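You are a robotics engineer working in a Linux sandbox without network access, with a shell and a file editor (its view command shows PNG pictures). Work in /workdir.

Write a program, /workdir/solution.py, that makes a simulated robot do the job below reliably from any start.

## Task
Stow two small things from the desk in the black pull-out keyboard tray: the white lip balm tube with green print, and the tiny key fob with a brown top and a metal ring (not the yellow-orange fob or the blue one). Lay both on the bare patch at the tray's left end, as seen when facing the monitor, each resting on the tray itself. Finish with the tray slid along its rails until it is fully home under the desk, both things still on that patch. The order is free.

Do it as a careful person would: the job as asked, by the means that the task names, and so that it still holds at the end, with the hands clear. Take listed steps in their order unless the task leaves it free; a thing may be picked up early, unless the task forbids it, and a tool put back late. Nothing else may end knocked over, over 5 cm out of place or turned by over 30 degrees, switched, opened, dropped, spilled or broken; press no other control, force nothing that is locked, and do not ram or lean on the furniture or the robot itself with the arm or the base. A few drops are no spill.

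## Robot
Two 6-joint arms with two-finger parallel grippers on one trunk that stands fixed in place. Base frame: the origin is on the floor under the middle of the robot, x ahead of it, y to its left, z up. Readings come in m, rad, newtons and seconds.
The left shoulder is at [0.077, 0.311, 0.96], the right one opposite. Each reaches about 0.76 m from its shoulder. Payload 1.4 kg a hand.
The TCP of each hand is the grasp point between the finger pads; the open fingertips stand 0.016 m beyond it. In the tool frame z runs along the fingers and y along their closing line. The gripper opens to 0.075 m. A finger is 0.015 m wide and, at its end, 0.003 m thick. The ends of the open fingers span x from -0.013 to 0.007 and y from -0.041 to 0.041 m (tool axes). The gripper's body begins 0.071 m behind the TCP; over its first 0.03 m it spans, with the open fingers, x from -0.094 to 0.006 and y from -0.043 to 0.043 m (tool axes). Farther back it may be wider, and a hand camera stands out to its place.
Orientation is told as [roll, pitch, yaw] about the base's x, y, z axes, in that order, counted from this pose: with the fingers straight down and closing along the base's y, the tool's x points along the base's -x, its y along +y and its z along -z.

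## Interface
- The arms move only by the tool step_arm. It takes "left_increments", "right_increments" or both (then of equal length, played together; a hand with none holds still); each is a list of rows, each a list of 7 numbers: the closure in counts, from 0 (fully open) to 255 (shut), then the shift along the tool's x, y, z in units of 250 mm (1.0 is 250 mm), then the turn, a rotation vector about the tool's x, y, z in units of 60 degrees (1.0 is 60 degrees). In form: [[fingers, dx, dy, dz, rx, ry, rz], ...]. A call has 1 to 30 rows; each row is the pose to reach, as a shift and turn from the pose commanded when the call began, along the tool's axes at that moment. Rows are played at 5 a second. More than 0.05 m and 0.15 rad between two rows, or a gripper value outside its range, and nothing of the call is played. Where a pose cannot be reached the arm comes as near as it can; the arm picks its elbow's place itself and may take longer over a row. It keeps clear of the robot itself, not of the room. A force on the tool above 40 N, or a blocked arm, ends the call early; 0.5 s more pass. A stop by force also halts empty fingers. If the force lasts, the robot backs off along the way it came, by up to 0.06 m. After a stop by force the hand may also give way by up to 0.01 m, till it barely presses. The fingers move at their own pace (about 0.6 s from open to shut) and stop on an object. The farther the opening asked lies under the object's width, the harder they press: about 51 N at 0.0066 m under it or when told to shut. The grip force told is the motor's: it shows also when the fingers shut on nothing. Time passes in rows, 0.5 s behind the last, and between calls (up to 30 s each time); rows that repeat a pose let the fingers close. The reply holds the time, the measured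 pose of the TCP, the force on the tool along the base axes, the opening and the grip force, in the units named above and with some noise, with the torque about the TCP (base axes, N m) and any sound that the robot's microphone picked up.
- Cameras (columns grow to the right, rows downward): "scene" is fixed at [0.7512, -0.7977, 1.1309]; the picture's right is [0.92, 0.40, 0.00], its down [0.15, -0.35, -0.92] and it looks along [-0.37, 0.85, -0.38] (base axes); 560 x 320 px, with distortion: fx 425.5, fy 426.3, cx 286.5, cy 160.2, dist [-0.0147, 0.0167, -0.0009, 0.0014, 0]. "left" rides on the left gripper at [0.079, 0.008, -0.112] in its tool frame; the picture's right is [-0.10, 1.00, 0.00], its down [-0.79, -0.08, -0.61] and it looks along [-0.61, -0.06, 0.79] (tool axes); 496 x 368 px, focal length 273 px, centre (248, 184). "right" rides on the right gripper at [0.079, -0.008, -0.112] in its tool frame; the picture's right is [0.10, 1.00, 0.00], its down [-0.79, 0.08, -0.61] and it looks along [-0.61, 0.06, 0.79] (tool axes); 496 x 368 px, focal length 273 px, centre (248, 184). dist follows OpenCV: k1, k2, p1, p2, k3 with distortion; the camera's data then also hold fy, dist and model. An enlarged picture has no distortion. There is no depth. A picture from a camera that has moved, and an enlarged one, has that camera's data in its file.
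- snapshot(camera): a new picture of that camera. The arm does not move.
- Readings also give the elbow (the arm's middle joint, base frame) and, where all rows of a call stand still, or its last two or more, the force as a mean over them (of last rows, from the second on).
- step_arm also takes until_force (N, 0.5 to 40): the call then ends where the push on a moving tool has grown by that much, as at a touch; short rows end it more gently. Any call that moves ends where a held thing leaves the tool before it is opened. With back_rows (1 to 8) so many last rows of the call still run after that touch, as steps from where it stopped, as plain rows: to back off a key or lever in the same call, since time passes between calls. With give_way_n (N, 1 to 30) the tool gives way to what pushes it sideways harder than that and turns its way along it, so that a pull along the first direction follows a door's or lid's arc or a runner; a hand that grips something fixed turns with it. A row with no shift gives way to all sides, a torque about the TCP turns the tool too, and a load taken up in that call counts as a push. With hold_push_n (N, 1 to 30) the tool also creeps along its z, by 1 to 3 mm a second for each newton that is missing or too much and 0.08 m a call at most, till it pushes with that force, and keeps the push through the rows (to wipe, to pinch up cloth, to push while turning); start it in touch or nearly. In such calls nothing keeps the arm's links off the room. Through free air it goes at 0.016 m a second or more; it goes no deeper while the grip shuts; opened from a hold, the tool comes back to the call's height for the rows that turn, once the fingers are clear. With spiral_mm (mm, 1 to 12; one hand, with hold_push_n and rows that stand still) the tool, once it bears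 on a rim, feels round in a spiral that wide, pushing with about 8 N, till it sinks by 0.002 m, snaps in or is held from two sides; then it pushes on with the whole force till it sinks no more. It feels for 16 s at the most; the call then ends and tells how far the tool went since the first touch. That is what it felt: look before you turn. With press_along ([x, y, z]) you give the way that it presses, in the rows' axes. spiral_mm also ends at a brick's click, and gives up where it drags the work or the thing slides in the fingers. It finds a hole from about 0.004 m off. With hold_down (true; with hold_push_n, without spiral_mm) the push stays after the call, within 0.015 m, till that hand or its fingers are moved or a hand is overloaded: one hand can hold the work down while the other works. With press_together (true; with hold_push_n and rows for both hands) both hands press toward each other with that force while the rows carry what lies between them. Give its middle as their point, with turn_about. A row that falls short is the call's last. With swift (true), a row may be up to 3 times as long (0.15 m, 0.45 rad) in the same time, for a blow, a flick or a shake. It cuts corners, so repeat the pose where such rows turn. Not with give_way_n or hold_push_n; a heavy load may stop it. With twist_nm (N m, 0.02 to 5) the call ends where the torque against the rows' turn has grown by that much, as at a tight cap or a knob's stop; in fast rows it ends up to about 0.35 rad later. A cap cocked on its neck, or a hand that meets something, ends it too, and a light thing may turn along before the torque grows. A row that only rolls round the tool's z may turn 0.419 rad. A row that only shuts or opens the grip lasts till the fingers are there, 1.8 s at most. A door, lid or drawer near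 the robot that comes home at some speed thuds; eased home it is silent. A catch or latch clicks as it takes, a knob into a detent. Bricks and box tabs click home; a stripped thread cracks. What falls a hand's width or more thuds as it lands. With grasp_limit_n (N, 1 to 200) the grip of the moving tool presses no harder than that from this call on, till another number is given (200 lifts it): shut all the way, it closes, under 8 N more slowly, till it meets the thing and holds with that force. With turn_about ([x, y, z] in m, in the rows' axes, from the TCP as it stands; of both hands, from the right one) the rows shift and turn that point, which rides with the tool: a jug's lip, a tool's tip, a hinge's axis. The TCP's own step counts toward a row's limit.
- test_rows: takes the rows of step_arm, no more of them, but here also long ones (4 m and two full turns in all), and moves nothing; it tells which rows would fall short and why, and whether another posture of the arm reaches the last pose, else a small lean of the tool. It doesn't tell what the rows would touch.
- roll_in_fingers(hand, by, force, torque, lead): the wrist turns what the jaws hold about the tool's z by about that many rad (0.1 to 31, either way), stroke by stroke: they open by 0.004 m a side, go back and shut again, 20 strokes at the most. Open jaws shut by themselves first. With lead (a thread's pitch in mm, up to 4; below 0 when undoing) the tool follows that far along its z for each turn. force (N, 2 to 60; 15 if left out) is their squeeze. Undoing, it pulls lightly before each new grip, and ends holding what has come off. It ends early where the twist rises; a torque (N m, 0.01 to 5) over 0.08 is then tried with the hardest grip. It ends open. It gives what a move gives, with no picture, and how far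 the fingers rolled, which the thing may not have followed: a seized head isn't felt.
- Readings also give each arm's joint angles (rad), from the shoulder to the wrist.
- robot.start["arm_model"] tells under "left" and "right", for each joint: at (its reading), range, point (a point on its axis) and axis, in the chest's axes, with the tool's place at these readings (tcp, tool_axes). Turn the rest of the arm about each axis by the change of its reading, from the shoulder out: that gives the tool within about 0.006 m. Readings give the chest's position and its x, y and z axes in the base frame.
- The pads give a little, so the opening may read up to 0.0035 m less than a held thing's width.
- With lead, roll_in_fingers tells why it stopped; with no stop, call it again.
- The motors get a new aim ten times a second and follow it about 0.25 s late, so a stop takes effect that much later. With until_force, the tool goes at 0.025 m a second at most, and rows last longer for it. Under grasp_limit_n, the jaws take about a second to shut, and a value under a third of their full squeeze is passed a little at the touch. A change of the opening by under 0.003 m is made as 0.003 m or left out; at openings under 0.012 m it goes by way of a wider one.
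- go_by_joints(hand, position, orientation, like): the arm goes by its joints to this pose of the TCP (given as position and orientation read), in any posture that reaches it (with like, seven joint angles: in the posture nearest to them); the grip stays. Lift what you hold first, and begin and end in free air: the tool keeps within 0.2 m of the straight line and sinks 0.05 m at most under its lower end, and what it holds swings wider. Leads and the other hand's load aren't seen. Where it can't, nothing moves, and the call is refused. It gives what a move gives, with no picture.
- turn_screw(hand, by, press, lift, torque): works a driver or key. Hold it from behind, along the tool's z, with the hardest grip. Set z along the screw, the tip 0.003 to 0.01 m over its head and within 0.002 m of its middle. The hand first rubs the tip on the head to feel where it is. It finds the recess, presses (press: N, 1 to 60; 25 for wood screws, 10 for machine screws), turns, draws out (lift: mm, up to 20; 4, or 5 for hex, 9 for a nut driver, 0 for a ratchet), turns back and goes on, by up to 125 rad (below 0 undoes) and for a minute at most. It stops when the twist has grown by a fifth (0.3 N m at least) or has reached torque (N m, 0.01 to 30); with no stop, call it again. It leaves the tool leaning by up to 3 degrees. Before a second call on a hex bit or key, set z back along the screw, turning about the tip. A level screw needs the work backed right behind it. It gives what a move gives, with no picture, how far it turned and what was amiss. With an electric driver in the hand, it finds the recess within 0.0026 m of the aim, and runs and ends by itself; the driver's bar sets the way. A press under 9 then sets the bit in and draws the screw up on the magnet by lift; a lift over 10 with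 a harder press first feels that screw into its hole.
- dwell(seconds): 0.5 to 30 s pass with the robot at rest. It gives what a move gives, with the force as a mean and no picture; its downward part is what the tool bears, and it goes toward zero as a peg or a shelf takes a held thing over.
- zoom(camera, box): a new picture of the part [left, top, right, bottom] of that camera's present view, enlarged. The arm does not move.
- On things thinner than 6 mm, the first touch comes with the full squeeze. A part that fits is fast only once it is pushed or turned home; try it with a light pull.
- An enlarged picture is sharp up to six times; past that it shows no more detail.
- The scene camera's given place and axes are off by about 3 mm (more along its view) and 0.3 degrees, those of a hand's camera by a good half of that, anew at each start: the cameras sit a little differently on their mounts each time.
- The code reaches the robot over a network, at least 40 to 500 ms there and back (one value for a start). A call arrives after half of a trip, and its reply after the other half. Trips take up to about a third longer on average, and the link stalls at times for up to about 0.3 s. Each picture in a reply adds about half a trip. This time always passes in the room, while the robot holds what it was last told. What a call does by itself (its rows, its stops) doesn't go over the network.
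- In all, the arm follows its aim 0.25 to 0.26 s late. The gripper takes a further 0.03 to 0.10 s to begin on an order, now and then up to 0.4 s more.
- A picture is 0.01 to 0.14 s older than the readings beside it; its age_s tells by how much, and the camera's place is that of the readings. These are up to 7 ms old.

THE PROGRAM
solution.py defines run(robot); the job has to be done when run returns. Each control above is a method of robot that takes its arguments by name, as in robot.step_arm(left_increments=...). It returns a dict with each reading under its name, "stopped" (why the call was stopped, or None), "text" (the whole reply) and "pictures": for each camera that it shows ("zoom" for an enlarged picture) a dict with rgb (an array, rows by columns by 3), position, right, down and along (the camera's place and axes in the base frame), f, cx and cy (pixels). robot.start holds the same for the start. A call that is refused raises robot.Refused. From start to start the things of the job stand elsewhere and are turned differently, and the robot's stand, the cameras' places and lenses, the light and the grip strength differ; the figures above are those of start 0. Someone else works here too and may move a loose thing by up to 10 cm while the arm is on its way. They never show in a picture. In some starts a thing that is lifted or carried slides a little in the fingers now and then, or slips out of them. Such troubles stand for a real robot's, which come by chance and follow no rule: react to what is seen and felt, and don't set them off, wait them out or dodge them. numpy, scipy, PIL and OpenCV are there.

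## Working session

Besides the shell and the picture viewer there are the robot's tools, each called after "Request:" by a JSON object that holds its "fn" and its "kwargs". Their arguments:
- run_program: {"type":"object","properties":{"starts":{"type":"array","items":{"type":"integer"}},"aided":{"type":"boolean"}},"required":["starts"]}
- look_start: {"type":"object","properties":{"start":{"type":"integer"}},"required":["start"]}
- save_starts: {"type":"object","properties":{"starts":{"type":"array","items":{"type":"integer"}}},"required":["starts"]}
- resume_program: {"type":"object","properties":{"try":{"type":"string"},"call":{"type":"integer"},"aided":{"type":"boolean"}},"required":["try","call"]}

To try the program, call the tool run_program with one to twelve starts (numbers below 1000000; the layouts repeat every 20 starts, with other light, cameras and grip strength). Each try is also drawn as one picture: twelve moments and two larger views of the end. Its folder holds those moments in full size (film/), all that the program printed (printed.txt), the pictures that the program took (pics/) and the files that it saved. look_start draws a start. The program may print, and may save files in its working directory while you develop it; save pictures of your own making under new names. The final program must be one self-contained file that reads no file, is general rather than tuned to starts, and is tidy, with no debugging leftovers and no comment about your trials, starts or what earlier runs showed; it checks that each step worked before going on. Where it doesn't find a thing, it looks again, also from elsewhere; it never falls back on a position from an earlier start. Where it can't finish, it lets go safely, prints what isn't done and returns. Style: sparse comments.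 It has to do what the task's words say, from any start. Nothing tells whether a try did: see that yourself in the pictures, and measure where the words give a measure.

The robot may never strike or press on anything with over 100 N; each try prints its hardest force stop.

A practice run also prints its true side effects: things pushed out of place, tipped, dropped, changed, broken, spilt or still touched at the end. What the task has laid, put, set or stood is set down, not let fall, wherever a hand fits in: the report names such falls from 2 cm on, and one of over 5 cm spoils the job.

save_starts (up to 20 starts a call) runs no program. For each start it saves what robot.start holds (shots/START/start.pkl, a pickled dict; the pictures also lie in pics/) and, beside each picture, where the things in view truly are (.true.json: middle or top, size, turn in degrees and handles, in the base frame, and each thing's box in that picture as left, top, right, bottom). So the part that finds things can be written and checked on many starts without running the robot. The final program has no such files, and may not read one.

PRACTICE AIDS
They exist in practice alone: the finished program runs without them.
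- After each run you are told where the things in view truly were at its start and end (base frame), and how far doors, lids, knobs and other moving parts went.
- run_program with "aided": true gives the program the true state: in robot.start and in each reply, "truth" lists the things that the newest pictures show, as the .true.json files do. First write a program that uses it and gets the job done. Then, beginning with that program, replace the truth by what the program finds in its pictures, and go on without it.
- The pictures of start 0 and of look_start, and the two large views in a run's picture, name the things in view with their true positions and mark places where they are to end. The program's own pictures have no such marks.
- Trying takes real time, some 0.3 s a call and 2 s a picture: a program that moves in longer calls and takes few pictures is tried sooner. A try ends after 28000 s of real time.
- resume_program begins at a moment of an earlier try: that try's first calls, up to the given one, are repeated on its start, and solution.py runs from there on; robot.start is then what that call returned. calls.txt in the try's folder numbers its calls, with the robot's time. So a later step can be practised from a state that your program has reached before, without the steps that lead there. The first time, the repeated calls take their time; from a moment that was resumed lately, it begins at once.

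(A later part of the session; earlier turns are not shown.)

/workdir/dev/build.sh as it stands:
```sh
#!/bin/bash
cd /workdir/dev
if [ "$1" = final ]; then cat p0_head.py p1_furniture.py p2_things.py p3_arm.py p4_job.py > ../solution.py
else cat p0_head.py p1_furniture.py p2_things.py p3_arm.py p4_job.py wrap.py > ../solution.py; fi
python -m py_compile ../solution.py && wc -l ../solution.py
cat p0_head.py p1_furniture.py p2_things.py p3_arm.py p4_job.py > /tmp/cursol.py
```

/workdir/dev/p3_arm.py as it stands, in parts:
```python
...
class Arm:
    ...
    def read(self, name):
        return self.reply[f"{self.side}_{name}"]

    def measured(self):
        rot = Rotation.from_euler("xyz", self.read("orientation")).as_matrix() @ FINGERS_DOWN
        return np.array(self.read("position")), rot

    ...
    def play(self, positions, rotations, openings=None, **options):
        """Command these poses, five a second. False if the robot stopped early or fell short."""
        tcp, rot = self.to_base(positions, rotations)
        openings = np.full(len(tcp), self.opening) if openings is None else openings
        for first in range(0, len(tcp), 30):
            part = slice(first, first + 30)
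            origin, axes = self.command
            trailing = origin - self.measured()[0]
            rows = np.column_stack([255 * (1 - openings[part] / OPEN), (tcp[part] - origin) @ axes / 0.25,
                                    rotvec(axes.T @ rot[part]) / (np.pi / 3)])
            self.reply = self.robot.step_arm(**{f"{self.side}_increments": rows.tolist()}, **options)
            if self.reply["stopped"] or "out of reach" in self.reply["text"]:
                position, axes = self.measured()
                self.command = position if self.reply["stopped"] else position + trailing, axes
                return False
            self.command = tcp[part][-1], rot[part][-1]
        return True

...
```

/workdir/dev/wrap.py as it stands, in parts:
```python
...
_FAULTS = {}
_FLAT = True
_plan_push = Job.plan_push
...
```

```bash
cd /workdir; for r in 042_start3009 042_start109; do echo $r; sed -n '/feel_tray/,$p' runs/$r/trace.txt | cut -c1-150; done
```

```text
042_start3009
[141 t161.1] feel_tray() -> 0.546485375003614
plan_push [ 0.06  -0.168  0.56 ](90,46,-0) [0.06 0.12 0.56](90,81,0)
  push [142] @[ 0.0305 -0.1836  0.5706](87,47,-4) d[10. 16. 16.] F[3. 4. 1.] tray 0.2399
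  push [143] @[ 0.0306 -0.1867  0.5311](86,46,-5) d[ 9. 19. 15.] F[2. 3. 2.] tray 0.2399
   !! 144 ['right hand out of reach, approached as far as the arm can: row 2 (row 2: joint 4 at its end (1 is at the shoulder); short by 0.008 m and 0
  push [144] @[ 0.0312 -0.1856  0.5311](86,46,-5) d[ 9. 18. 14.] F[ 2.  3. -1.] tray 0.2399
[144 t166.0] settle([ 0.04   -0.168   0.5465](90,53,0)) -> False @[ 0.0312 -0.1856  0.5311](86,46,-5) d[ 9. 18. 14.] F[ 2.  3. -1.] w0.0
  push [145] @[ 0.0288 -0.1911  0.5598](86,46,-5) d[11. 24. 19.] F[ 2.  2. -4.] tray 0.2399
plan_push [ 0.06  -0.168  0.56 ](90,41,-0) [0.06 0.12 0.56](90,81,0)
  push [146] @[ 0.0585 -0.1697  0.5885](94,48,4) d[ 2.  2. -2.] F[-2. -1. -6.] tray 0.2399
  push [147] @[ 0.0635 -0.1602  0.5549](94,49,5) d[-3. -8. -8.] F[-1. -0.  2.] tray 0.2399
  push [148] @[ 0.0577 -0.1748  0.5389](90,41,-0) d[-1. -1. -1.] F[-1. -0. -4.] tray 0.2399
  push [149] @[ 0.0604 -0.1688  0.5467](90,41,0) d[-2. -0. -1.] F[ 0.  2. -2.] tray 0.2399
[149 t172.9] settle([ 0.06   -0.168   0.5465](90,41,-0)) -> True @[ 0.0604 -0.1688  0.5467](90,41,0) d[-2. -0. -1.] F[ 0.  2. -2.] w0.0
   aside lip balm S(-0.0195 -0.0338 91 lv0.5680 sc0.85 L0)
   aside key fob S(0.0166 -0.0598 158 lv0.5680 sc0.83 L0)
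[150 t172.9] undisturbed() -> True |fob [ 0.0216 -0.0553  0.581 ] yaw 162 tilt 3 |balm [-0.0158 -0.0333  0.576 ] yaw 90 tilt 89
[151 t175.7] travel([-0.27  0.02  0.88](10,15,-0)) -> True @[-0.2669  0.019   0.8816](10,15,-0) d[-3.  1. -2.] F[4. 1. 0.] w0.0322
   aside lip balm S(-0.0219 -0.0421 92 lv0.5680 sc0.81 L0)
   aside key fob S(0.0130 -0.0680 158 lv0.5680 sc0.61 L0)
  push [153] @[ 0.0627 -0.1592  0.5518](93,48,5) d[-4. -4. -6.] F[1. 1. 4.] tray 0.2399
  push [154] @[ 0.064  -0.152   0.5488](94,50,6) d[-5. -5. -8.] F[1. 0. 4.] tray 0.2399
  push [155] @[ 0.0627 -0.1488  0.5501](94,51,6) d[-4. -2. -6.] F[ 2. -1.  1.] tray 0.2399
  push [156] @[ 0.0622 -0.1432  0.5504](95,51,6) d[-3. -2. -8.] F[-0. -0.  0.] tray 0.2399
  push [157] @[ 0.0632 -0.1371  0.5511](95,52,6) d[-4. -2. -9.] F[ 0. -3.  4.] tray 0.2399
  push [158] @[ 0.063  -0.1368  0.551 ](94,52,6) d[-4.  4. -9.] F[-0. -6.  6.] tray 0.2399
  push [159] @[ 0.0627 -0.1362  0.5509](94,52,6) d[-4.  9. -6.] F[-0. -9.  6.] tray 0.2399
  push [160] @[ 0.0625 -0.1363  0.5517](93,51,5) d[-4. 15. -1.] F[ 1. -8.  1.] tray 0.2399
  push [161] @[ 0.0622 -0.1362  0.5519](92,50,5) d[-3. 21.  3.] F[ 0. -7.  3.] tray 0.2398
  push [162] @[ 0.062  -0.1358  0.5527](92,48,5) d[-3. 27.  6.] F[  1. -10.   1.] tray 0.2398
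  push [163] @[ 0.0618 -0.1358  0.5529](91,47,5) d[-3. 33.  8.] F[  1. -10.   3.] tray 0.2398
  push [164] @[ 0.0616 -0.1355  0.5529](91,46,4) d[-3. 39.  9.] F[ -0. -12.   6.] tray 0.2397
  push [165] @[ 0.0615 -0.1329  0.5532](91,46,4) d[-3. 42. 10.] F[ -0. -12.   2.] tray 0.2372
  push [166] @[ 0.0616 -0.1277  0.5532](91,46,4) d[-3. 43. 11.] F[  3. -12.   7.] tray 0.2321
  push [167] @[ 0.0614 -0.1253  0.5533](91,46,4) d[-3. 46. 11.] F[  1. -12.   8.] tray 0.2296
  push [168] @[ 0.0614 -0.1187  0.553 ](91,46,5) d[-3. 46. 12.] F[  0. -13.   6.] tray 0.2232
  push [169] @[ 0.0616 -0.1132  0.5533](91,47,4) d[-3. 46. 12.] F[  1. -12.   8.] tray 0.2177
  push [170] @[ 0.0617 -0.1075  0.5528](90,47,4) d[-3. 47. 13.] F[ -0. -12.  12.] tray 0.2118
  push [171] @[ 0.0617 -0.0897  0.5527](90,48,4) d[-3. 49. 13.] F[  0. -13.   9.] tray 0.1944
  push [172] @[ 0.062  -0.0687  0.5525](90,51,4) d[-3. 48. 14.] F[  1. -14.   9.] tray 0.1743
   aside lip balm None
   aside key fob S(0.0145 -0.0031 160 lv0.5680 sc0.59 L0)
[173 t213.2] watch_tray([Sighting(x=np.float64(-0.021930796454136314), y=np.float64(-0.04207600665643124, -0.06874489888475308) -> True
  push [174] @[ 0.0623 -0.0508  0.5518](90,53,3) d[-3. 50. 15.] F[  0. -12.   8.] tray 0.1566
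  push [175] @[ 0.0626 -0.0305  0.5515](90,55,3) d[-4. 49. 16.] F[  1. -14.   8.] tray 0.1368
  push [176] @[ 0.0628 -0.0115  0.5512](91,57,4) d[-4. 50. 17.] F[ -0. -14.   9.] tray 0.1183
  push [177] @[0.063  0.0104 0.5507](91,59,4) d[-4. 49. 18.] F[  0. -14.   7.] tray 0.0968
  push [178] @[0.0633 0.0326 0.5502](91,62,3) d[-4. 46. 18.] F[  0. -16.   7.] tray 0.0756
  push [179] @[0.0636 0.0554 0.5494](91,66,4) d[-5. 44. 19.] F[ -1. -14.   6.] tray 0.0536
  push [180] @[0.0639 0.0769 0.5483](92,71,4) d[-5. 42. 20.] F[  0. -15.   6.] tray 0.0337
  push [181] @[0.0643 0.0841 0.5478](93,73,4) d[-6. 41. 21.] F[ -0. -14.   5.] tray 0.0268
  push [182] @[0.0642 0.0868 0.5473](93,74,5) d[-5. 41. 22.] F[ -1. -17.  11.] tray 0.0242
  push [183] @[0.0642 0.0904 0.5475](94,75,6) d[-5. 41. 22.] F[ -1. -14.   6.] tray 0.021
  push [184] @[0.0645 0.0938 0.5476](94,75,6) d[-6. 40. 22.] F[ -1. -15.   7.] tray 0.018
  push [185] @[0.0644 0.0973 0.5472](95,76,7) d[-6. 40. 22.] F[ -1. -15.   6.] tray 0.0147
  push [186] @[0.0646 0.1012 0.5468](94,77,6) d[-6. 39. 23.] F[ -1. -15.   6.] tray 0.011
  push [187] @[0.0648 0.1031 0.5468](95,78,6) d[-6. 40. 23.] F[ -1. -15.   7.] tray 0.0093
  push [188] @[0.0644 0.105  0.5468](94,77,6) d[-6. 41. 23.] F[  1. -15.   5.] tray 0.0075
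  push [189] @[0.0646 0.1085 0.5465](95,78,7) d[-6. 40. 24.] F[ -0. -16.   9.] tray 0.004
  push [190] @[0.0647 0.1116 0.5466](95,78,7) d[-6. 40. 24.] F[ -1. -16.   7.] tray 0.0012
  push [191] @[0.0646 0.1131 0.5464](95,78,7) d[-6. 42. 24.] F[ -1. -20.   8.] tray -0.0
  push [192] @[0.0649 0.1138 0.5458](96,78,8) d[-6. 44. 25.] F[ -3. -25.  13.] tray -0.0
[192 t246.9] push(<function Job.plan_push.<locals>.<lambda> at 0x7fc7e75b1940>, 0.546485375003614) -> True
  push [193] @[0.0575 0.0663 0.567 ](105,78,15) d[  3.   3. -21.] F[ 0.  1. -4.] tray -0.0
  push [194] @[ 0.0594 -0.0484  0.5605](96,62,7) d[  1.   0. -14.] F[-0. -0. -6.] tray -0.0
Done: the key fob and the lip balm lie on the patch, and the tray is home.
042_start109
[128 t164.5] feel_tray() -> 0.5468340144437325
plan_push [ 0.04  -0.168  0.56 ](90,41,-0) [0.04 0.12 0.56](90,84,-0)
  push [129] @[ 0.0325 -0.1781  0.5781](87,49,-3) d[ 8. 10.  9.] F[3. 4. 2.] tray 0.24
  push [130] @[ 0.0298 -0.1826  0.5353](86,48,-4) d[10. 15. 12.] F[2. 3. 2.] tray 0.24
   !! 131 ['right hand out of reach, approached as far as the arm can: row 3 (row 3: joint 4 at its end (1 is at the shoulder); short by 0.004 m and 0
  push [131] @[ 0.0339 -0.1773  0.5363](87,50,-4) d[10. 14. 11.] F[3. 3. 2.] tray 0.24
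[131 t170.1] settle([ 0.04   -0.168   0.5468](90,53,0)) -> False @[ 0.0339 -0.1773  0.5363](87,50,-4) d[10. 14. 11.] F[3. 3. 2.] w0.0
  push [132] @[ 0.0296 -0.1841  0.5703](87,49,-5) d[14. 21. 14.] F[ 2.  3. -3.] tray 0.24
plan_push [ 0.04  -0.168  0.56 ](90,31,-0) [0.04 0.12 0.56](90,84,-0)
  push [133] @[ 0.041  -0.1699  0.5923](93,38,5) d[-1.  2. -5.] F[-0. -2. -3.] tray 0.24
  push [134] @[ 0.0457 -0.1605  0.5572](93,37,6) d[ -6.  -8. -10.] F[0. 0. 2.] tray 0.24
  push [135] @[ 0.0387 -0.1722  0.54  ](90,31,0) d[-4. -3. -4.] F[-2. -1. -3.] tray 0.24
  push [136] @[ 0.0417 -0.1656  0.5487](90,32,0) d[-6. -6. -5.] F[-1.  0. -4.] tray 0.24
  push [137] @[ 0.0406 -0.1667  0.5486](90,31,0) d[-7. -7. -7.] F[ 0. -0.  0.] tray 0.24
[137 t179.2] settle([ 0.04   -0.168   0.5468](90,31,-0)) -> True @[ 0.0406 -0.1667  0.5486](90,31,0) d[-7. -7. -7.] F[ 0. -0.  0.] w0.0
   aside lip balm S(-0.0198 -0.0316 91 lv0.5680 sc0.87 L0)
   aside key fob S(0.0176 -0.0607 161 lv0.5680 sc0.87 L0)
[138 t179.2] undisturbed() -> True |fob [ 0.0253 -0.0546  0.581 ] yaw 164 tilt 3 |balm [-0.0136 -0.03    0.576 ] yaw 92 tilt 90
[139 t182.2] travel([-0.27  0.02  0.88](10,11,-1)) -> True @[-0.2708  0.0176  0.8797](10,11,-1) d[1. 2. 0.] F[ 2. -0. -2.] w0.0322
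   aside lip balm S(-0.0224 -0.0396 91 lv0.5680 sc0.82 L0)
   aside key fob None
  push [141] @[ 0.042  -0.1576  0.5553](94,39,6) d[ -8. -10. -10.] F[ 1. -0.  2.] tray 0.24
  push [142] @[ 0.0416 -0.1533  0.5494](94,40,6) d[ -8.  -8. -11.] F[-0. -0.  2.] tray 0.24
  push [143] @[ 0.0394 -0.1514  0.5511](94,41,6) d[-6. -4. -7.] F[ 0. -1. -3.] tray 0.24
  push [144] @[ 0.0408 -0.1437  0.5516](94,41,6) d[-7. -6. -9.] F[-0. -1. -0.] tray 0.24
  push [145] @[ 0.0407 -0.1374  0.5532](94,42,6) d[ -7.  -6. -11.] F[ 1. -1.  2.] tray 0.24
  push [146] @[ 0.0422 -0.1297  0.5541](94,44,7) d[ -8.  -8. -14.] F[-0. -1.  3.] tray 0.24
  push [147] @[ 0.041  -0.1241  0.5531](95,45,7) d[ -7.  -8. -14.] F[0. 0. 3.] tray 0.24
  push [148] @[ 0.0413 -0.1221  0.5536](94,45,7) d[ -7.  -4. -13.] F[ 1. -2.  3.] tray 0.24
  push [149] @[ 0.041  -0.1219  0.5534](94,45,7) d[ -7.   2. -13.] F[ 1. -5.  8.] tray 0.24
  push [150] @[ 0.041  -0.1216  0.553 ](94,45,7) d[ -7.   8. -11.] F[ -0. -10.   8.] tray 0.2399
  push [151] @[ 0.0405 -0.1208  0.555 ](93,43,6) d[-7. 13. -3.] F[ 2. -3. -3.] tray 0.2399
  push [152] @[ 0.0398 -0.1203  0.5557](93,43,6) d[-6. 19. -2.] F[ 0. -6.  0.] tray 0.2399
  push [153] @[ 0.0395 -0.1196  0.5556](93,42,6) d[-6. 24.  1.] F[ 1. -7. -0.] tray 0.2399
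  push [154] @[ 0.0389 -0.1189  0.5571](92,41,6) d[-5. 29.  4.] F[ 0. -6. -1.] tray 0.2399
  push [155] @[ 0.0387 -0.1187  0.5567](93,41,6) d[-5. 35.  4.] F[ -1. -11.   3.] tray 0.2398
  push [156] @[ 0.0384 -0.1183  0.5574](92,39,6) d[-5. 41.  6.] F[ -0. -13.   8.] tray 0.2398
  push [157] @[ 0.0384 -0.1179  0.5575](92,39,6) d[-5. 46.  7.] F[ -0. -14.  10.] tray 0.2398
  push [158] @[ 0.0384 -0.1179  0.5576](91,38,6) d[-5. 52.  8.] F[ -1. -16.  10.] tray 0.2397
  push [159] @[ 0.0382 -0.1169  0.558 ](91,37,6) d[-4. 57.  9.] F[  0. -16.  12.] tray 0.2388
  push [160] @[ 0.0381 -0.1126  0.5579](91,36,6) d[-4. 59. 10.] F[ -1. -16.  12.] tray 0.2346
  push [161] @[ 0.0383 -0.1088  0.5581](91,36,6) d[-4. 61. 10.] F[ -1. -17.  13.] tray 0.231
  push [162] @[ 0.0386 -0.0923  0.558 ](90,38,5) d[-5. 65. 11.] F[ -1. -17.  15.] tray 0.2146
  push [163] @[ 0.0391 -0.071   0.5577](90,40,5) d[-5. 63. 12.] F[ -0. -16.  14.] tray 0.1937
   aside lip balm S(-0.0222 0.0063 91 lv0.5680 sc0.80 L0)
   aside key fob None
[164 t228.7] watch_tray([Sighting(x=np.float64(-0.022373851417012227), y=np.float64(-0.03959215487180448, -0.07102385299638608) -> True
  push [165] @[ 0.0397 -0.0478  0.5568](90,44,5) d[-6. 60. 13.] F[ -0. -16.  13.] tray 0.1707
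  push [166] @[ 0.0403 -0.0247  0.5557](91,48,5) d[-6. 57. 14.] F[ -0. -17.  12.] tray 0.1479
  push [167] @[ 0.041  -0.0022  0.5552](91,52,5) d[-7. 55. 15.] F[ -1. -17.  11.] tray 0.1259
  push [168] @[0.0414 0.0211 0.5542](92,56,6) d[-8. 51. 16.] F[ -1. -17.  10.] tray 0.103
  push [169] @[0.0421 0.044  0.5534](92,60,6) d[-8. 48. 17.] F[ -1. -15.  10.] tray 0.0807
  push [170] @[0.0432 0.0694 0.5518](94,68,7) d[-9. 43. 18.] F[ -0. -16.   9.] tray 0.0565
  push [171] @[0.0442 0.0931 0.55  ](98,76,11) d[-10.  39.  20.] F[ -1. -19.  11.] tray 0.0345
  push [172] @[0.0443 0.0999 0.5489](100,79,13) d[-10.  38.  22.] F[ -1. -21.  14.] tray 0.0283
  push [173] @[0.0447 0.1057 0.5495](102,80,15) d[-11.  39.  22.] F[  0. -14.   0.] tray 0.0234
  push [174] @[0.0447 0.107  0.5489](102,80,15) d[-11.  40.  22.] F[ -0. -18.   7.] tray 0.0218
  push [175] @[0.0446 0.1087 0.549 ](102,80,15) d[-11.  42.  23.] F[ -1. -19.   6.] tray 0.0202
  push [176] @[0.0447 0.113  0.5491](102,80,14) d[-11.  40.  24.] F[ -1. -19.   7.] tray 0.0162
  push [177] @[0.0448 0.1163 0.5489](102,80,15) d[-11.  40.  23.] F[ -0. -18.   7.] tray 0.0127
  push [178] @[0.0449 0.1195 0.5491](102,80,15) d[-11.  40.  23.] F[ -0. -19.   7.] tray 0.0099
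  push [179] @[0.0448 0.1228 0.5492](102,80,14) d[-11.  40.  23.] F[ -1. -18.   6.] tray 0.0065
  push [180] @[0.0451 0.1262 0.5489](102,80,15) d[-11.  39.  23.] F[ -1. -19.   7.] tray 0.0033
  push [181] @[0.0451 0.1294 0.5489](103,80,15) d[-11.  39.  23.] F[ -1. -20.   8.] tray 0.0002
  push [182] @[0.0453 0.1301 0.5483](104,81,16) d[-11.  41.  24.] F[ -3. -25.  12.] tray -0.0
   !! 183 ['stopped in row 6 (right hand): the force on the tool passed its limit at 40 N (the readings are from after the stop); the commanded pose i
  push [183] @[0.0465 0.1268 0.5451](104,80,16) d[0. 0. 0.] F[-2. -9.  9.] tray -0.0
[183 t264.3] push(<function Job.plan_push.<locals>.<lambda> at 0x7f02f0811ee0>, 0.5468340144437325) -> True
  push [184] @[0.0359 0.0806 0.5369](90,78,-0) d[4. 1. 8.] F[ 0.  3. -5.] tray -0.0
  push [185] @[ 0.0364 -0.0457  0.5427](90,52,-1) d[ 4. -2.  4.] F[ 1.  1. -3.] tray -0.0
Done: the key fob and the lip balm lie on the patch, and the tray is home.
```

```bash
cd /workdir/dev; python3 - <<'E'
p='p3_arm.py'; s=open(p).read()
a='''            origin, axes = self.command
            trailing = origin - self.measured()[0]
'''
b='''            (origin, axes), (position, actual) = self.command, self.measured()
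            lag, twist = origin - position, axes @ actual.T
'''
assert a in s; s=s.replace(a,b)
a='''                position, axes = self.measured()
                self.command = position if self.reply["stopped"] else position + trailing, axes
'''
b='''                position, actual = self.measured()
                self.command = (position, actual) if self.reply["stopped"] else (position + lag, twist @ actual)
'''
assert a in s; s=s.replace(a,b)
open(p,'w').write(s)
E
./build.sh
```

```text
1361 ../solution.py
```

Request:
{"fn": "run_program", "kwargs": {"starts": [3009,109], "aided": true}}

```text
start 3009: the program ran to its end; ended at 235 s after 173 calls; force stops 0; side effects: none; picture: runs/043_start3009/film.png
truly, at the start (base frame, m): lip balm middle [0.432, 0.205, 0.715], turned -45.0 degrees; keyboard tray top [0.451, -0.013, 0.568], turned -45.0 degrees; brown key fob middle [0.391, 0.272, 0.712], turned -61.0 degrees; keyboard tray middle [0.678, -0.178, 0.558], slid to 0.24 (shut 0.0, open 0.24); brown key fob's button middle [0.406, 0.267, 0.72], slid to -0.0 (shut 0.0, open 0.004); lip balm cap middle [0.413, 0.186, 0.715], turned -45.0 degrees; white remote's on button middle [0.573, 0.283, 0.723], slid to -0.0 (shut 0.0, open 0.001); white remote's cooler button middle [0.588, 0.269, 0.723], slid to -0.0 (shut 0.0, open 0.001); white remote's warmer button middle [0.593, 0.286, 0.723], slid to -0.0 (shut 0.0, open 0.001); microphone boom middle [0.506, 0.563, 1.003], turned to -0.0 degrees (shut 0.0, open 35.0); white remote control middle [0.624, 0.267, 0.715], turned 72.0 degrees; left clamp knob middle [0.477, 0.127, 0.637], turned to 0.0 degrees (shut 0.0, open 90.0); microphone stand middle [0.501, 0.562,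 0.834], turned -45.0 degrees; left ctrl key middle [0.461, -0.111, 0.593], slid to -0.0 (shut 0.0, open 0.004); left shift key middle [0.482, -0.104, 0.594], slid to -0.0 (shut 0.0, open 0.004); system key middle [0.478, -0.128, 0.593], slid to -0.0 (shut 0.0, open 0.004)
truly, at the end (base frame, m): lip balm middle [0.581, 0.16, 0.576], turned -44.0 degrees; keyboard tray top [0.621, 0.157, 0.568], turned -45.0 degrees; brown key fob middle [0.594, 0.131, 0.573], turned -144.0 degrees; keyboard tray middle [0.848, -0.008, 0.558], slid to -0.0 (shut 0.0, open 0.24); left clamp knob middle [0.477, 0.127, 0.637], turned to 0.0 degrees (shut 0.0, open 90.0); left ctrl key middle [0.631, 0.058, 0.593], slid to -0.0 (shut 0.0, open 0.004); system key middle [0.648, 0.042, 0.593], slid to -0.0 (shut 0.0, open 0.004); brown key fob's button middle [0.591, 0.116, 0.581], slid to -0.0 (shut 0.0, open 0.004); left Alt key middle [0.664, 0.025, 0.593], slid to -0.0 (shut 0.0, open 0.004); lip balm cap middle [0.563, 0.141, 0.576], turned -44.0 degrees; left shift key middle [0.651, 0.065, 0.594], slid to -0.0 (shut 0.0, open 0.004); Z key middle [0.673, 0.043, 0.594], slid to -0.0 (shut 0.0, open 0.004); X key middle [0.686, 0.03, 0.594], slid to -0.0 (shut 0.0, open 0.004); caps lock key middle [0.661, 0.082, 0.595], slid to -0.0 (shut 0.0, open 0.004); C key middle [0.7, 0.016, 0.594], slid to -0.0 (shut 0.0, open 0.004); A key middle [0.68, 0.063, 0.595], slid to -0.0 (shut 0.0, open 0.004)
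truly, parts that move: keyboard tray slides from 0 (shut) to 240 (open) mm: 240 at the start, -0 to 240 on the way, -0 at the end; brown key fob's button slides from 0 (shut) to 4 (open) mm: -0 at the start, -0 to -0 on the way, -0 at the end; white remote's on button slides from 0 (shut) to 1 (open) mm: -0 at the start, -0 to -0 on the way, -0 at the end; white remote's cooler button slides from 0 (shut) to 1 (open) mm: -0 at the start, -0 to -0 on the way, -0 at the end; white remote's warmer button slides from 0 (shut) to 1 (open) mm: -0 at the start, -0 to -0 on the way, -0 at the end; microphone boom turns from 0 (shut) to 35 (open) degrees: -0 at the start, -0 to -0 on the way, -0 at the end; left clamp knob turns from 0 (shut) to 90 (open) degrees: 0 at the start, 0 to 0 on the way, 0 at the end; left ctrl key slides from 0 (shut) to 4 (open) mm: -0 at the start, -0 to -0 on the way, -0 at the end
fault None
   !! 126 ['right hand out of reach, approached as far as the arm can: row 1 (row 1: joint 4 at its end (1 is 
[126 t153.3] settle([ 0.04   -0.168   0.5467](90,53,0)) -> False @[ 0.0312 -0.1874  0.5298](86,46,-5) d[ 9. 20
Done: the key fob and the lip balm lie on the patch, and the tray is home.
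true origin in final frame [ 0.0103 -0.0015  0.568 ]

start 109: the program ran to its end; ended at 270 s after 187 calls; force stops 0; side effects: none; picture: runs/043_start109/film.png
truly, at the start (base frame, m): lip balm middle [0.432, 0.205, 0.715], turned -45.0 degrees; keyboard tray top [0.451, -0.012, 0.568], turned -45.0 degrees; brown key fob middle [0.391, 0.272, 0.712], turned -61.0 degrees; keyboard tray middle [0.678, -0.178, 0.558], slid to 0.24 (shut 0.0, open 0.24); brown key fob's button middle [0.406, 0.267, 0.72], slid to -0.0 (shut 0.0, open 0.004); lip balm cap middle [0.413, 0.186, 0.715], turned -45.0 degrees; white remote's on button middle [0.573, 0.284, 0.723], slid to -0.0 (shut 0.0, open 0.001); white remote's cooler button middle [0.588, 0.27, 0.723], slid to -0.0 (shut 0.0, open 0.001); white remote's warmer button middle [0.593, 0.286, 0.723], slid to -0.0 (shut 0.0, open 0.001); white remote's mode button middle [0.608, 0.272, 0.723], slid to -0.0 (shut 0.0, open 0.001); microphone boom swivel middle [0.479, 0.548, 0.977], turned to -0.0 degrees (shut 0.0, open 60.0); white remote control middle [0.624, 0.267, 0.715], turned 72.0 degrees; microphone boom wing knob middle [0.458, 0.568, 0.979], turned to 0.0 degrees (shut 0.0, open 90.0); microphone boom middle [0.506, 0.563, 1.003], turned to -0.0 degrees (shut 0.0, open 35.0); left clamp knob middle [0.477, 0.127, 0.637], turned to 0.0 degrees (shut 0.0, open 90.0); left speaker grille middle [0.697, 0.43, 0.849], turned -44.0 degrees
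truly, at the end (base frame, m): lip balm middle [0.587, 0.157, 0.576], turned -43.0 degrees; keyboard tray top [0.621, 0.157, 0.568], turned -45.0 degrees; brown key fob middle [0.609, 0.13, 0.573], turned -141.0 degrees; keyboard tray middle [0.848, -0.008, 0.558], slid to -0.0 (shut 0.0, open 0.24); left clamp knob middle [0.477, 0.127, 0.637], turned to 0.0 degrees (shut 0.0, open 90.0); left ctrl key middle [0.631, 0.059, 0.593], slid to -0.0 (shut 0.0, open 0.004); system key middle [0.648, 0.042, 0.593], slid to -0.0 (shut 0.0, open 0.004); left Alt key middle [0.664, 0.025, 0.593], slid to -0.0 (shut 0.0, open 0.004); lip balm cap middle [0.569, 0.137, 0.576], turned -44.0 degrees; left shift key middle [0.651, 0.065, 0.594], slid to -0.0 (shut 0.0, open 0.004); brown key fob's button middle [0.606, 0.115, 0.581], slid to -0.0 (shut 0.0, open 0.004); Z key middle [0.673, 0.043, 0.594], slid to -0.0 (shut 0.0, open 0.004); X key middle [0.686, 0.03, 0.594], slid to -0.0 (shut 0.0, open 0.004); C key middle [0.7, 0.016, 0.594], slid to -0.0 (shut 0.0, open 0.004); caps lock key middle [0.661, 0.082, 0.595], slid to -0.0 (shut 0.0, open 0.004); space key middle [0.715, -0.026, 0.593], slid to -0.0 (shut 0.0, open 0.004)
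truly, parts that move: keyboard tray slides from 0 (shut) to 240 (open) mm: 240 at the start, -0 to 240 on the way, -0 at the end; brown key fob's button slides from 0 (shut) to 4 (open) mm: -0 at the start, -0 to -0 on the way, -0 at the end; white remote's on button slides from 0 (shut) to 1 (open) mm: -0 at the start, -0 to -0 on the way, -0 at the end; white remote's cooler button slides from 0 (shut) to 1 (open) mm: -0 at the start, -0 to -0 on the way, -0 at the end; white remote's warmer button slides from 0 (shut) to 1 (open) mm: -0 at the start, -0 to -0 on the way, -0 at the end; white remote's mode button slides from 0 (shut) to 1 (open) mm: -0 at the start, -0 to -0 on the way, -0 at the end; microphone boom swivel turns from 0 (shut) to 60 (open) degrees: -0 at the start, -0 to -0 on the way, -0 at the end; microphone boom wing knob turns from 0 (shut) to 90 (open) degrees: 0 at the start, 0 to 0 on the way, 0 at the end
fault None
   !! 133 ['right hand out of reach, approached as far as the arm can: row 3 (row 3: joint 4 at its end (1 is 
[133 t170.1] settle([ 0.04   -0.168   0.5468](90,53,0)) -> False @[ 0.0347 -0.1763  0.5363](87,50,-4) d[10. 14
Done: the key fob and the lip balm lie on the patch, and the tray is home.
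true origin in final frame [0.0089 0.0001 0.568 ]
```

```bash
cd /workdir; for r in 043_start3009 043_start109; do echo $r; sed -n '/feel_tray/,$p' runs/$r/trace.txt | cut -c1-130 | awk 'NR<22 || NR%4==0'; tail -5 runs/$r/trace.txt | cut -c1-130; done; cd dev; sed -i 's/^_FLAT = True/_FLAT = False/' wrap.py; ./build.sh
```

```text
043_start3009
[123 t148.7] feel_tray() -> 0.5466631819125924
plan_push [ 0.06  -0.168  0.56 ](90,46,-0) [0.06 0.12 0.56](90,81,0)
  push [124] @[ 0.031  -0.1866  0.5701](87,47,-4) d[ 9. 19. 17.] F[3. 7. 3.] tray 0.2399
  push [125] @[ 0.0306 -0.188   0.5296](86,46,-5) d[ 9. 20. 17.] F[4. 3. 2.] tray 0.2399
   !! 126 ['right hand out of reach, approached as far as the arm can: row 1 (row 1: joint 4 at its end (1 is at the shoulder); sh
  push [126] @[ 0.0312 -0.1874  0.5298](86,46,-5) d[ 9. 20. 17.] F[3. 4. 3.] tray 0.2399
[126 t153.3] settle([ 0.04   -0.168   0.5467](90,53,0)) -> False @[ 0.0312 -0.1874  0.5298](86,46,-5) d[ 9. 20. 17.] F[3. 4. 3.] w
  push [127] @[ 0.029  -0.1908  0.5565](87,46,-5) d[12. 23. 21.] F[ 3.  1. -4.] tray 0.2399
plan_push [ 0.06  -0.168  0.56 ](90,41,-0) [0.06 0.12 0.56](90,81,0)
  push [128] @[ 0.0558 -0.1703  0.5843](90,41,-1) d[4. 2. 2.] F[-2. -1. -3.] tray 0.2399
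  push [129] @[ 0.0594 -0.1662  0.5486](90,41,-1) d[ 1. -2. -2.] F[-1.  0.  4.] tray 0.2399
[129 t158.2] settle([ 0.06   -0.168   0.5467](90,41,-0)) -> True @[ 0.0594 -0.1662  0.5486](90,41,-1) d[ 1. -2. -2.] F[-1.  0.  4.
   aside lip balm S(-0.0235 -0.0347 90 lv0.5680 sc0.84 L0)
   aside key fob S(0.0134 -0.0559 169 lv0.5680 sc0.83 L0)
[130 t158.2] undisturbed() -> True |fob [ 0.0181 -0.0517  0.581 ] yaw 171 tilt 3 |balm [-0.0199 -0.0334  0.576 ] yaw 91 tilt 90
[131 t161.0] travel([-0.27  0.02  0.88](10,15,-0)) -> True @[-0.2695  0.0191  0.8792](10,15,-0) d[-0.  1.  1.] F[ 2.  0. -1.] w0.0
   aside lip balm S(-0.0262 -0.0433 90 lv0.5680 sc0.84 L0)
   aside key fob S(0.0109 -0.0643 170 lv0.5680 sc0.60 L0)
  push [133] @[ 0.062 -0.159  0.547](90,42,-0) d[-2. -3. -2.] F[ 0. -1.  3.] tray 0.2399
  push [134] @[ 0.0619 -0.1541  0.5471](90,43,-0) d[-2. -2. -1.] F[ 0. -0.  2.] tray 0.2399
  push [135] @[ 0.0635 -0.1467  0.5478](90,44,0) d[-3. -3. -2.] F[ 2. -1.  0.] tray 0.2399
  push [138] @[ 0.0628 -0.1427  0.5475](90,45,-0) d[-3. 11.  2.] F[-1. -9.  8.] tray 0.2399
  push [142] @[ 0.0621 -0.1324  0.5478](89,43,-0) d[-2. 24.  8.] F[ -0. -14.  12.] tray 0.2297
  push [146] @[ 0.0624 -0.111   0.5478](88,44,-1) d[-2. 27. 10.] F[ -0. -12.  14.] tray 0.2089
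   aside key fob S(0.0096 -0.0095 168 lv0.5680 sc0.74 L0)
  push [152] @[ 0.0635 -0.0234  0.544 ](87,54,-2) d[-4. 25. 17.] F[ -0. -15.  14.] tray 0.124
  push [156] @[0.0648 0.0605 0.5406](87,67,-2) d[-5. 21. 22.] F[ -1. -13.   7.] tray 0.0451
  push [160] @[0.0654 0.0823 0.5388](86,73,-3) d[-5. 21. 25.] F[ -0. -14.   9.] tray 0.0254
  push [164] @[0.0654 0.0954 0.538 ](85,75,-4) d[-5. 20. 27.] F[  0. -15.   9.] tray 0.0139
  push [168] @[0.066  0.1082 0.5374](86,77,-4) d[-6. 19. 28.] F[ -1. -15.   8.] tray 0.0025
[171 t230.4] push(<function Job.plan_push.<locals>.<lambda> at 0x7f3f7479b560>, 0.5466631819125924) -> True
  push [171] @[0.0659 0.1116 0.5366](86,78,-3) d[-6. 24. 31.] F[ -2. -23.  11.] tray -0.0
[171 t230.4] push(<function Job.plan_push.<locals>.<lambda> at 0x7f3f7479b560>, 0.5466631819125924) -> True
  push [172] @[0.0559 0.0618 0.5264](88,71,-3) d[ 4.  5. 10.] F[ 0.  2. -4.] tray -0.0
  push [173] @[ 0.0566 -0.0518  0.5448](89,55,-1) d[3. 4. 6.] F[-0.  1. -4.] tray -0.0
Done: the key fob and the lip balm lie on the patch, and the tray is home.
043_start109
[130 t164.5] feel_tray() -> 0.5468199432841389
plan_push [ 0.04  -0.168  0.56 ](90,41,-0) [0.04 0.12 0.56](90,84,-0)
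  push [131] @[ 0.0322 -0.1783  0.5781](87,49,-4) d[ 8. 10.  9.] F[1. 3. 0.] tray 0.24
  push [132] @[ 0.0299 -0.182   0.5371](86,49,-5) d[10. 14. 10.] F[2. 0. 3.] tray 0.24
   !! 133 ['right hand out of reach, approached as far as the arm can: row 3 (row 3: joint 4 at its end (1 is at the shoulder); sh
  push [133] @[ 0.0347 -0.1763  0.5363](87,50,-4) d[10. 14. 10.] F[4. 3. 3.] tray 0.24
[133 t170.1] settle([ 0.04   -0.168   0.5468](90,53,0)) -> False @[ 0.0347 -0.1763  0.5363](87,50,-4) d[10. 14. 10.] F[4. 3. 3.] w
  push [134] @[ 0.0323 -0.1799  0.5709](87,50,-4) d[12. 18. 13.] F[ 2.  2. -3.] tray 0.24
plan_push [ 0.04  -0.168  0.56 ](90,31,-0) [0.04 0.12 0.56](90,84,-0)
  push [135] @[ 0.0431 -0.1684  0.5931](91,33,2) d[-3.  0. -6.] F[ 1. -1. -2.] tray 0.24
  push [136] @[ 0.046  -0.1625  0.5581](91,33,2) d[ -6.  -6. -11.] F[-0. -1.  4.] tray 0.24
  push [137] @[ 0.0432 -0.165   0.5472](90,32,0) d[ -9.  -9. -12.] F[-3. -1.  0.] tray 0.24
  push [138] @[ 0.0406 -0.1677  0.5467](90,31,0) d[-10.  -9. -11.] F[1. 0. 1.] tray 0.24
[138 t178.1] settle([ 0.04   -0.168   0.5468](90,31,-0)) -> True @[ 0.0406 -0.1677  0.5467](90,31,0) d[-10.  -9. -11.] F[1. 0. 1.]
   aside lip balm S(-0.0200 -0.0328 92 lv0.5680 sc0.86 L0)
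   aside key fob S(0.0211 -0.0472 172 lv0.5680 sc0.91 L0)
[139 t178.1] undisturbed() -> True |fob [ 0.0288 -0.0404  0.581 ] yaw 174 tilt 3 |balm [-0.014  -0.0304  0.576 ] yaw 91 tilt 90
[140 t181.1] travel([-0.27  0.02  0.88](11,14,4)) -> True @[-0.2686  0.02    0.8813](11,14,4) d[-1. -0. -1.] F[ 1. -1. -1.] w0.032
   aside lip balm S(-0.0203 -0.0427 93 lv0.5680 sc0.85 L0)
   aside key fob S(0.0212 -0.0559 172 lv0.5680 sc0.78 L0)
  push [142] @[ 0.0364 -0.1683  0.5524](91,33,1) d[-6. -2. -5.] F[ 1. -0. -3.] tray 0.24
  push [145] @[ 0.0369 -0.1486  0.5518](91,36,2) d[-6. -4. -9.] F[ 1. -1.  1.] tray 0.24
  push [149] @[ 0.0378 -0.1256  0.5524](91,41,2) d[ -7.  -3. -12.] F[ 0. -2.  6.] tray 0.24
  push [153] @[ 0.0368 -0.1248  0.5534](90,38,2) d[-6. 20.  1.] F[-0. -7.  3.] tray 0.2399
  push [157] @[ 0.0361 -0.1245  0.5548](89,34,1) d[-5. 44.  9.] F[  1. -14.  10.] tray 0.2398
  push [161] @[ 0.036  -0.1138  0.5558](88,32,1) d[-5. 57. 11.] F[  0. -16.  16.] tray 0.2299
   aside lip balm S(-0.0199 0.0162 92 lv0.5680 sc0.85 L0)
  push [167] @[ 0.0387 -0.0171  0.551 ](87,47,0) d[-8. 47. 19.] F[  1. -14.  10.] tray 0.1353
  push [171] @[0.0418 0.0765 0.5442](87,69,-1) d[-11.  33.  27.] F[ -1. -17.  11.] tray 0.0472
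  push [175] @[0.0425 0.098  0.5423](87,76,-1) d[-12.  33.  32.] F[ -0. -16.   7.] tray 0.0282
  push [179] @[0.0429 0.1094 0.5419](87,78,-1) d[-12.  33.  33.] F[ -0. -18.   7.] tray 0.0179
  push [183] @[0.0432 0.1239 0.5416](88,78,-0) d[-12.  31.  33.] F[ -0. -19.   9.] tray 0.0039
  push [186] @[0.043  0.0854 0.5505](95,79,6) d[ -3.  -2. -10.] F[ 1.  3. -4.] tray -0.0
  push [185] @[0.0437 0.1281 0.5407](89,79,1) d[-13.  32.  33.] F[ -3. -28.  16.] tray -0.0
[185 t265.1] push(<function Job.plan_push.<locals>.<lambda> at 0x7f4d63cd98a0>, 0.5468199432841389) -> True
  push [186] @[0.043  0.0854 0.5505](95,79,6) d[ -3.  -2. -10.] F[ 1.  3. -4.] tray -0.0
  push [187] @[ 0.0413 -0.0455  0.555 ](92,53,2) d[-1. -3. -8.] F[-0.  1. -3.] tray -0.0
Done: the key fob and the lip balm lie on the patch, and the tray is home.
1361 ../solution.py
```

Request:
{"fn": "run_program", "kwargs": {"starts": [4000,4001,4002,4005,4006,4009,4010,4011,4012,4014,4015,4018], "aided": true}}

```text
start 4000: the program ran to its end; ended at 238 s after 160 calls; force stops 0; side effects: none; picture: runs/044_start4000/film.png
truly, at the start (base frame, m): lip balm middle [0.467, 0.099, 0.715], turned -45.0 degrees; keyboard tray top [0.487, -0.119, 0.568], turned -45.0 degrees; brown key fob middle [0.345, 0.227, 0.712], turned 57.0 degrees; keyboard tray middle [0.714, -0.284, 0.558], slid to 0.24 (shut 0.0, open 0.24); brown key fob's button middle [0.342, 0.243, 0.72], slid to -0.0 (shut 0.0, open 0.004); lip balm cap middle [0.448, 0.079, 0.715], turned -45.0 degrees; left ctrl key middle [0.497, -0.217, 0.593], slid to -0.0 (shut 0.0, open 0.004); left shift key middle [0.517, -0.211, 0.594], slid to -0.0 (shut 0.0, open 0.004); caps lock key middle [0.527, -0.194, 0.595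], slid to -0.0 (shut 0.0, open 0.004); system key middle [0.514, -0.234, 0.593], slid to -0.0 (shut 0.0, open 0.004); Tab key middle [0.539, -0.179, 0.597], slid to -0.0 (shut 0.0, open 0.004); microphone boom middle [0.542, 0.457, 1.003], turned to -0.0 degrees (shut 0.0, open 35.0); tick key middle [0.549, -0.162, 0.598], slid to -0.0 (shut 0.0, open 0.004); left clamp knob middle [0.513, 0.021, 0.637], turned to 0.0 degrees (shut 0.0, open 90.0); A key middle [0.546, -0.212, 0.595], slid to -0.0 (shut 0.0, open 0.004); Z key middle [0.539, -0.233, 0.594], slid to -0.0 (shut 0.0, open 0.004)
truly, at the end (base frame, m): lip balm middle [0.621, 0.036, 0.576], turned 129.0 degrees; keyboard tray top [0.656, 0.051, 0.568], turned -45.0 degrees; brown key fob middle [0.637, -0.005, 0.573], turned 35.0 degrees; keyboard tray middle [0.883, -0.114, 0.558], slid to 0.0 (shut 0.0, open 0.24); left clamp knob middle [0.513, 0.021, 0.637], turned to 0.0 degrees (shut 0.0, open 90.0); lip balm cap middle [0.6, 0.019, 0.576], turned 129.0 degrees; left ctrl key middle [0.666, -0.048, 0.593], slid to -0.0 (shut 0.0, open 0.004); system key middle [0.683, -0.064, 0.593], slid to -0.0 (shut 0.0, open 0.004); brown key fob's button middle [0.641, 0.01, 0.581], slid to -0.0 (shut 0.0, open 0.004); left Alt key middle [0.7, -0.081, 0.593], slid to -0.0 (shut 0.0, open 0.004); left shift key middle [0.687, -0.041, 0.594], slid to -0.0 (shut 0.0, open 0.004); Z key middle [0.708, -0.063, 0.594], slid to -0.0 (shut 0.0, open 0.004); caps lock key middle [0.697, -0.024, 0.595], slid to -0.0 (shut 0.0, open 0.004); X key middle [0.722, -0.076, 0.594], slid to -0.0 (shut 0.0, open 0.004); A key middle [0.715, -0.043, 0.595], slid to -0.0 (shut 0.0, open 0.004); C key middle [0.735, -0.09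, 0.594], slid to -0.0 (shut 0.0, open 0.004)
truly, parts that move: keyboard tray slides from 0 (shut) to 240 (open) mm: 240 at the start, -0 to 240 on the way, 0 at the end; brown key fob's button slides from 0 (shut) to 4 (open) mm: -0 at the start, -0 to -0 on the way, -0 at the end; left ctrl key slides from 0 (shut) to 4 (open) mm: -0 at the start, -0 to -0 on the way, -0 at the end; left shift key slides from 0 (shut) to 4 (open) mm: -0 at the start, -0 to -0 on the way, -0 at the end; caps lock key slides from 0 (shut) to 4 (open) mm: -0 at the start, -0 to -0 on the way, -0 at the end; system key slides from 0 (shut) to 4 (open) mm: -0 at the start, -0 to -0 on the way, -0 at the end; Tab key slides from 0 (shut) to 4 (open) mm: -0 at the start, -0 to -0 on the way, -0 at the end; microphone boom turns from 0 (shut) to 35 (open) degrees: -0 at the start, -0 to -0 on the way, -0 at the end
fault None
   !! 156 ['heard: thud']
Done: the key fob and the lip balm lie on the patch, and the tray is home.
true origin in final frame [-0.0061  0.0091  0.568 ]

start 4001: the program ran to its end; ended at 254 s after 148 calls; force stops 0; side effects: none; picture: runs/044_start4001/film.png
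truly, at the start (base frame, m): lip balm middle [0.467, 0.169, 0.715], turned -45.0 degrees; keyboard tray top [0.487, -0.048, 0.568], turned -45.0 degrees; brown key fob middle [0.418, 0.339, 0.712], turned -71.0 degrees; keyboard tray middle [0.714, -0.213, 0.558], slid to 0.24 (shut 0.0, open 0.24); lip balm cap middle [0.448, 0.15, 0.715], turned -45.0 degrees; brown key fob's button middle [0.432, 0.331, 0.72], slid to -0.0 (shut 0.0, open 0.004); white remote's on button middle [0.609, 0.248, 0.723], slid to -0.0 (shut 0.0, open 0.001); white remote's cooler button middle [0.623, 0.234, 0.723], slid to -0.0 (shut 0.0, open 0.001); white remote's warmer button middle [0.629, 0.251, 0.723], slid to -0.0 (shut 0.0, open 0.001); microphone boom swivel middle [0.514, 0.512, 0.977], turned to -0.0 degrees (shut 0.0, open 60.0); white remote's mode button middle [0.643, 0.237, 0.723], slid to -0.0 (shut 0.0, open 0.001); left clamp knob middle [0.513, 0.091, 0.637], turned to 0.0 degrees (shut 0.0, open 90.0); white remote control middle [0.659, 0.232, 0.715], turned 72.0 degrees; microphone boom middle [0.542, 0.527, 1.003], turned to -0.0 degrees (shut 0.0, open 35.0); microphone stand middle [0.536, 0.527, 0.834], turned -45.0 degrees; left ctrl key middle [0.497, -0.146, 0.593], slid to -0.0 (shut 0.0, open 0.004)
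truly, at the end (base frame, m): lip balm middle [0.61, 0.119, 0.576], turned -47.0 degrees; brown key fob middle [0.646, 0.096, 0.573], turned -163.0 degrees; keyboard tray middle [0.883, -0.044, 0.558], slid to -0.0 (shut 0.0, open 0.24); left clamp knob middle [0.513, 0.091, 0.637], turned to 0.0 degrees (shut 0.0, open 90.0); left ctrl key middle [0.666, 0.023, 0.593], slid to -0.0 (shut 0.0, open 0.004); system key middle [0.683, 0.006, 0.593], slid to -0.0 (shut 0.0, open 0.004); lip balm cap middle [0.591, 0.1, 0.576], turned -47.0 degrees; left Alt key middle [0.7, -0.011, 0.593], slid to -0.0 (shut 0.0, open 0.004); brown key fob's button middle [0.637, 0.083, 0.581], slid to -0.0 (shut 0.0, open 0.004); left shift key middle [0.687, 0.03, 0.594], slid to -0.0 (shut 0.0, open 0.004); Z key middle [0.708, 0.008, 0.594], slid to -0.0 (shut 0.0, open 0.004); X key middle [0.722, -0.006, 0.594], slid to -0.0 (shut 0.0, open 0.004); caps lock key middle [0.697, 0.047, 0.595], slid to -0.0 (shut 0.0, open 0.004); C key middle [0.735, -0.019, 0.594], slid to -0.0 (shut 0.0, open 0.004); space key middle [0.75, -0.061, 0.593], slid to -0.0 (shut 0.0, open 0.004); A key middle [0.715, 0.028, 0.595], slid to -0.0 (shut 0.0, open 0.004)
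truly, parts that move: keyboard tray slides from 0 (shut) to 240 (open) mm: 240 at the start, -0 to 240 on the way, -0 at the end; brown key fob's button slides from 0 (shut) to 4 (open) mm: -0 at the start, -0 to -0 on the way, -0 at the end; white remote's on button slides from 0 (shut) to 1 (open) mm: -0 at the start, -0 to -0 on the way, -0 at the end; white remote's cooler button slides from 0 (shut) to 1 (open) mm: -0 at the start, -0 to -0 on the way, -0 at the end; white remote's warmer button slides from 0 (shut) to 1 (open) mm: -0 at the start, -0 to -0 on the way, -0 at the end; microphone boom swivel turns from 0 (shut) to 60 (open) degrees: -0 at the start, -0 to -0 on the way, -0 at the end; white remote's mode button slides from 0 (shut) to 1 (open) mm: -0 at the start, -0 to -0 on the way, -0 at the end; left clamp knob turns from 0 (shut) to 90 (open) degrees: 0 at the start, 0 to 0 on the way, 0 at the end
fault None
Done: the key fob and the lip balm lie on the patch, and the tray is home.
true origin in final frame [-0.0001  0.0042  0.568 ]

start 4002: the program ran to its end; ended at 269 s after 165 calls; force stops 0; side effects: none; picture: runs/044_start4002/film.png
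truly, at the start (base frame, m): lip balm middle [0.361, 0.134, 0.715], turned -45.0 degrees; keyboard tray top [0.381, -0.083, 0.568], turned -45.0 degrees; brown key fob middle [0.425, 0.23, 0.712], turned 76.0 degrees; keyboard tray middle [0.608, -0.249, 0.558], slid to 0.24 (shut 0.0, open 0.24); lip balm cap middle [0.342, 0.115, 0.715], turned -45.0 degrees; brown key fob's button middle [0.417, 0.244, 0.72], slid to -0.0 (shut 0.0, open 0.004); Tab key middle [0.433, -0.143, 0.597], slid to -0.0 (shut 0.0, open 0.004); caps lock key middle [0.421, -0.158, 0.595], slid to -0.0 (shut 0.0, open 0.004); tick key middle [0.443, -0.127, 0.598], slid to -0.0 (shut 0.0, open 0.004); left shift key middle [0.411, -0.175, 0.594], slid to -0.0 (shut 0.0, open 0.004); left ctrl key middle [0.391, -0.182, 0.593], slid to -0.0 (shut 0.0, open 0.004); escape key middle [0.461, -0.109, 0.6], slid to -0.0 (shut 0.0, open 0.004); 1 key middle [0.456, -0.14, 0.598], slid to -0.0 (shut 0.0, open 0.004); Q key middle [0.45, -0.16, 0.597], slid to -0.0 (shut 0.0, open 0.004); A key middle [0.439, -0.177, 0.595], slid to -0.0 (shut 0.0, open 0.004); system key middle [0.407, -0.199, 0.593], slid to -0.0 (shut 0.0, open 0.004)
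truly, at the end (base frame, m): lip balm middle [0.51, 0.087, 0.576], turned -46.0 degrees; brown key fob middle [0.535, 0.039, 0.573], turned 41.0 degrees; keyboard tray middle [0.777, -0.079, 0.558], slid to 0.0 (shut 0.0, open 0.24); space key middle [0.644, -0.097, 0.593], slid to -0.0 (shut 0.0, open 0.004); right Alt key middle [0.694, -0.147, 0.593], slid to -0.0 (shut 0.0, open 0.004); Fn key middle [0.711, -0.164, 0.593], slid to -0.0 (shut 0.0, open 0.004); menu key middle [0.727, -0.181, 0.593], slid to -0.0 (shut 0.0, open 0.004); M key middle [0.682, -0.109, 0.594], slid to -0.0 (shut 0.0, open 0.004); N key middle [0.669, -0.095, 0.594], slid to -0.0 (shut 0.0, open 0.004); left Alt key middle [0.594, -0.046, 0.593], slid to -0.0 (shut 0.0, open 0.004); comma key middle [0.696, -0.122, 0.594], slid to -0.0 (shut 0.0, open 0.004); B key middle [0.656, -0.082, 0.594], slid to -0.0 (shut 0.0, open 0.004); full stop key middle [0.709, -0.136, 0.594], slid to -0.0 (shut 0.0, open 0.004); V key middle [0.642, -0.068, 0.594], slid to -0.0 (shut 0.0, open 0.004); right ctrl key middle [0.744, -0.198, 0.593], slid to -0.0 (shut 0.0, open 0.004); slash key middle [0.723, -0.149, 0.594], slid to -0.0 (shut 0.0, open 0.004)
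truly, parts that move: keyboard tray slides from 0 (shut) to 240 (open) mm: 240 at the start, 0 to 240 on the way, 0 at the end; brown key fob's button slides from 0 (shut) to 4 (open) mm: -0 at the start, -0 to -0 on the way, -0 at the end; Tab key slides from 0 (shut) to 4 (open) mm: -0 at the start, -0 to -0 on the way, -0 at the end; caps lock key slides from 0 (shut) to 4 (open) mm: -0 at the start, -0 to -0 on the way, -0 at the end; tick key slides from 0 (shut) to 4 (open) mm: -0 at the start, -0 to -0 on the way, -0 at the end; left shift key slides from 0 (shut) to 4 (open) mm: -0 at the start, -0 to -0 on the way, -0 at the end; left ctrl key slides from 0 (shut) to 4 (open) mm: -0 at the start, -0 to -0 on the way, -0 at the end; escape key slides from 0 (shut) to 4 (open) mm: -0 at the start, -0 to -0 on the way, -0 at the end
fault None
Done: the key fob and the lip balm lie on the patch, and the tray is home.
true origin in final frame [-0.0022  0.0066  0.568 ]

start 4005: the program ran to its end; ended at 290 s after 188 calls; force stops 0; side effects: none; picture: runs/044_start4005/film.png
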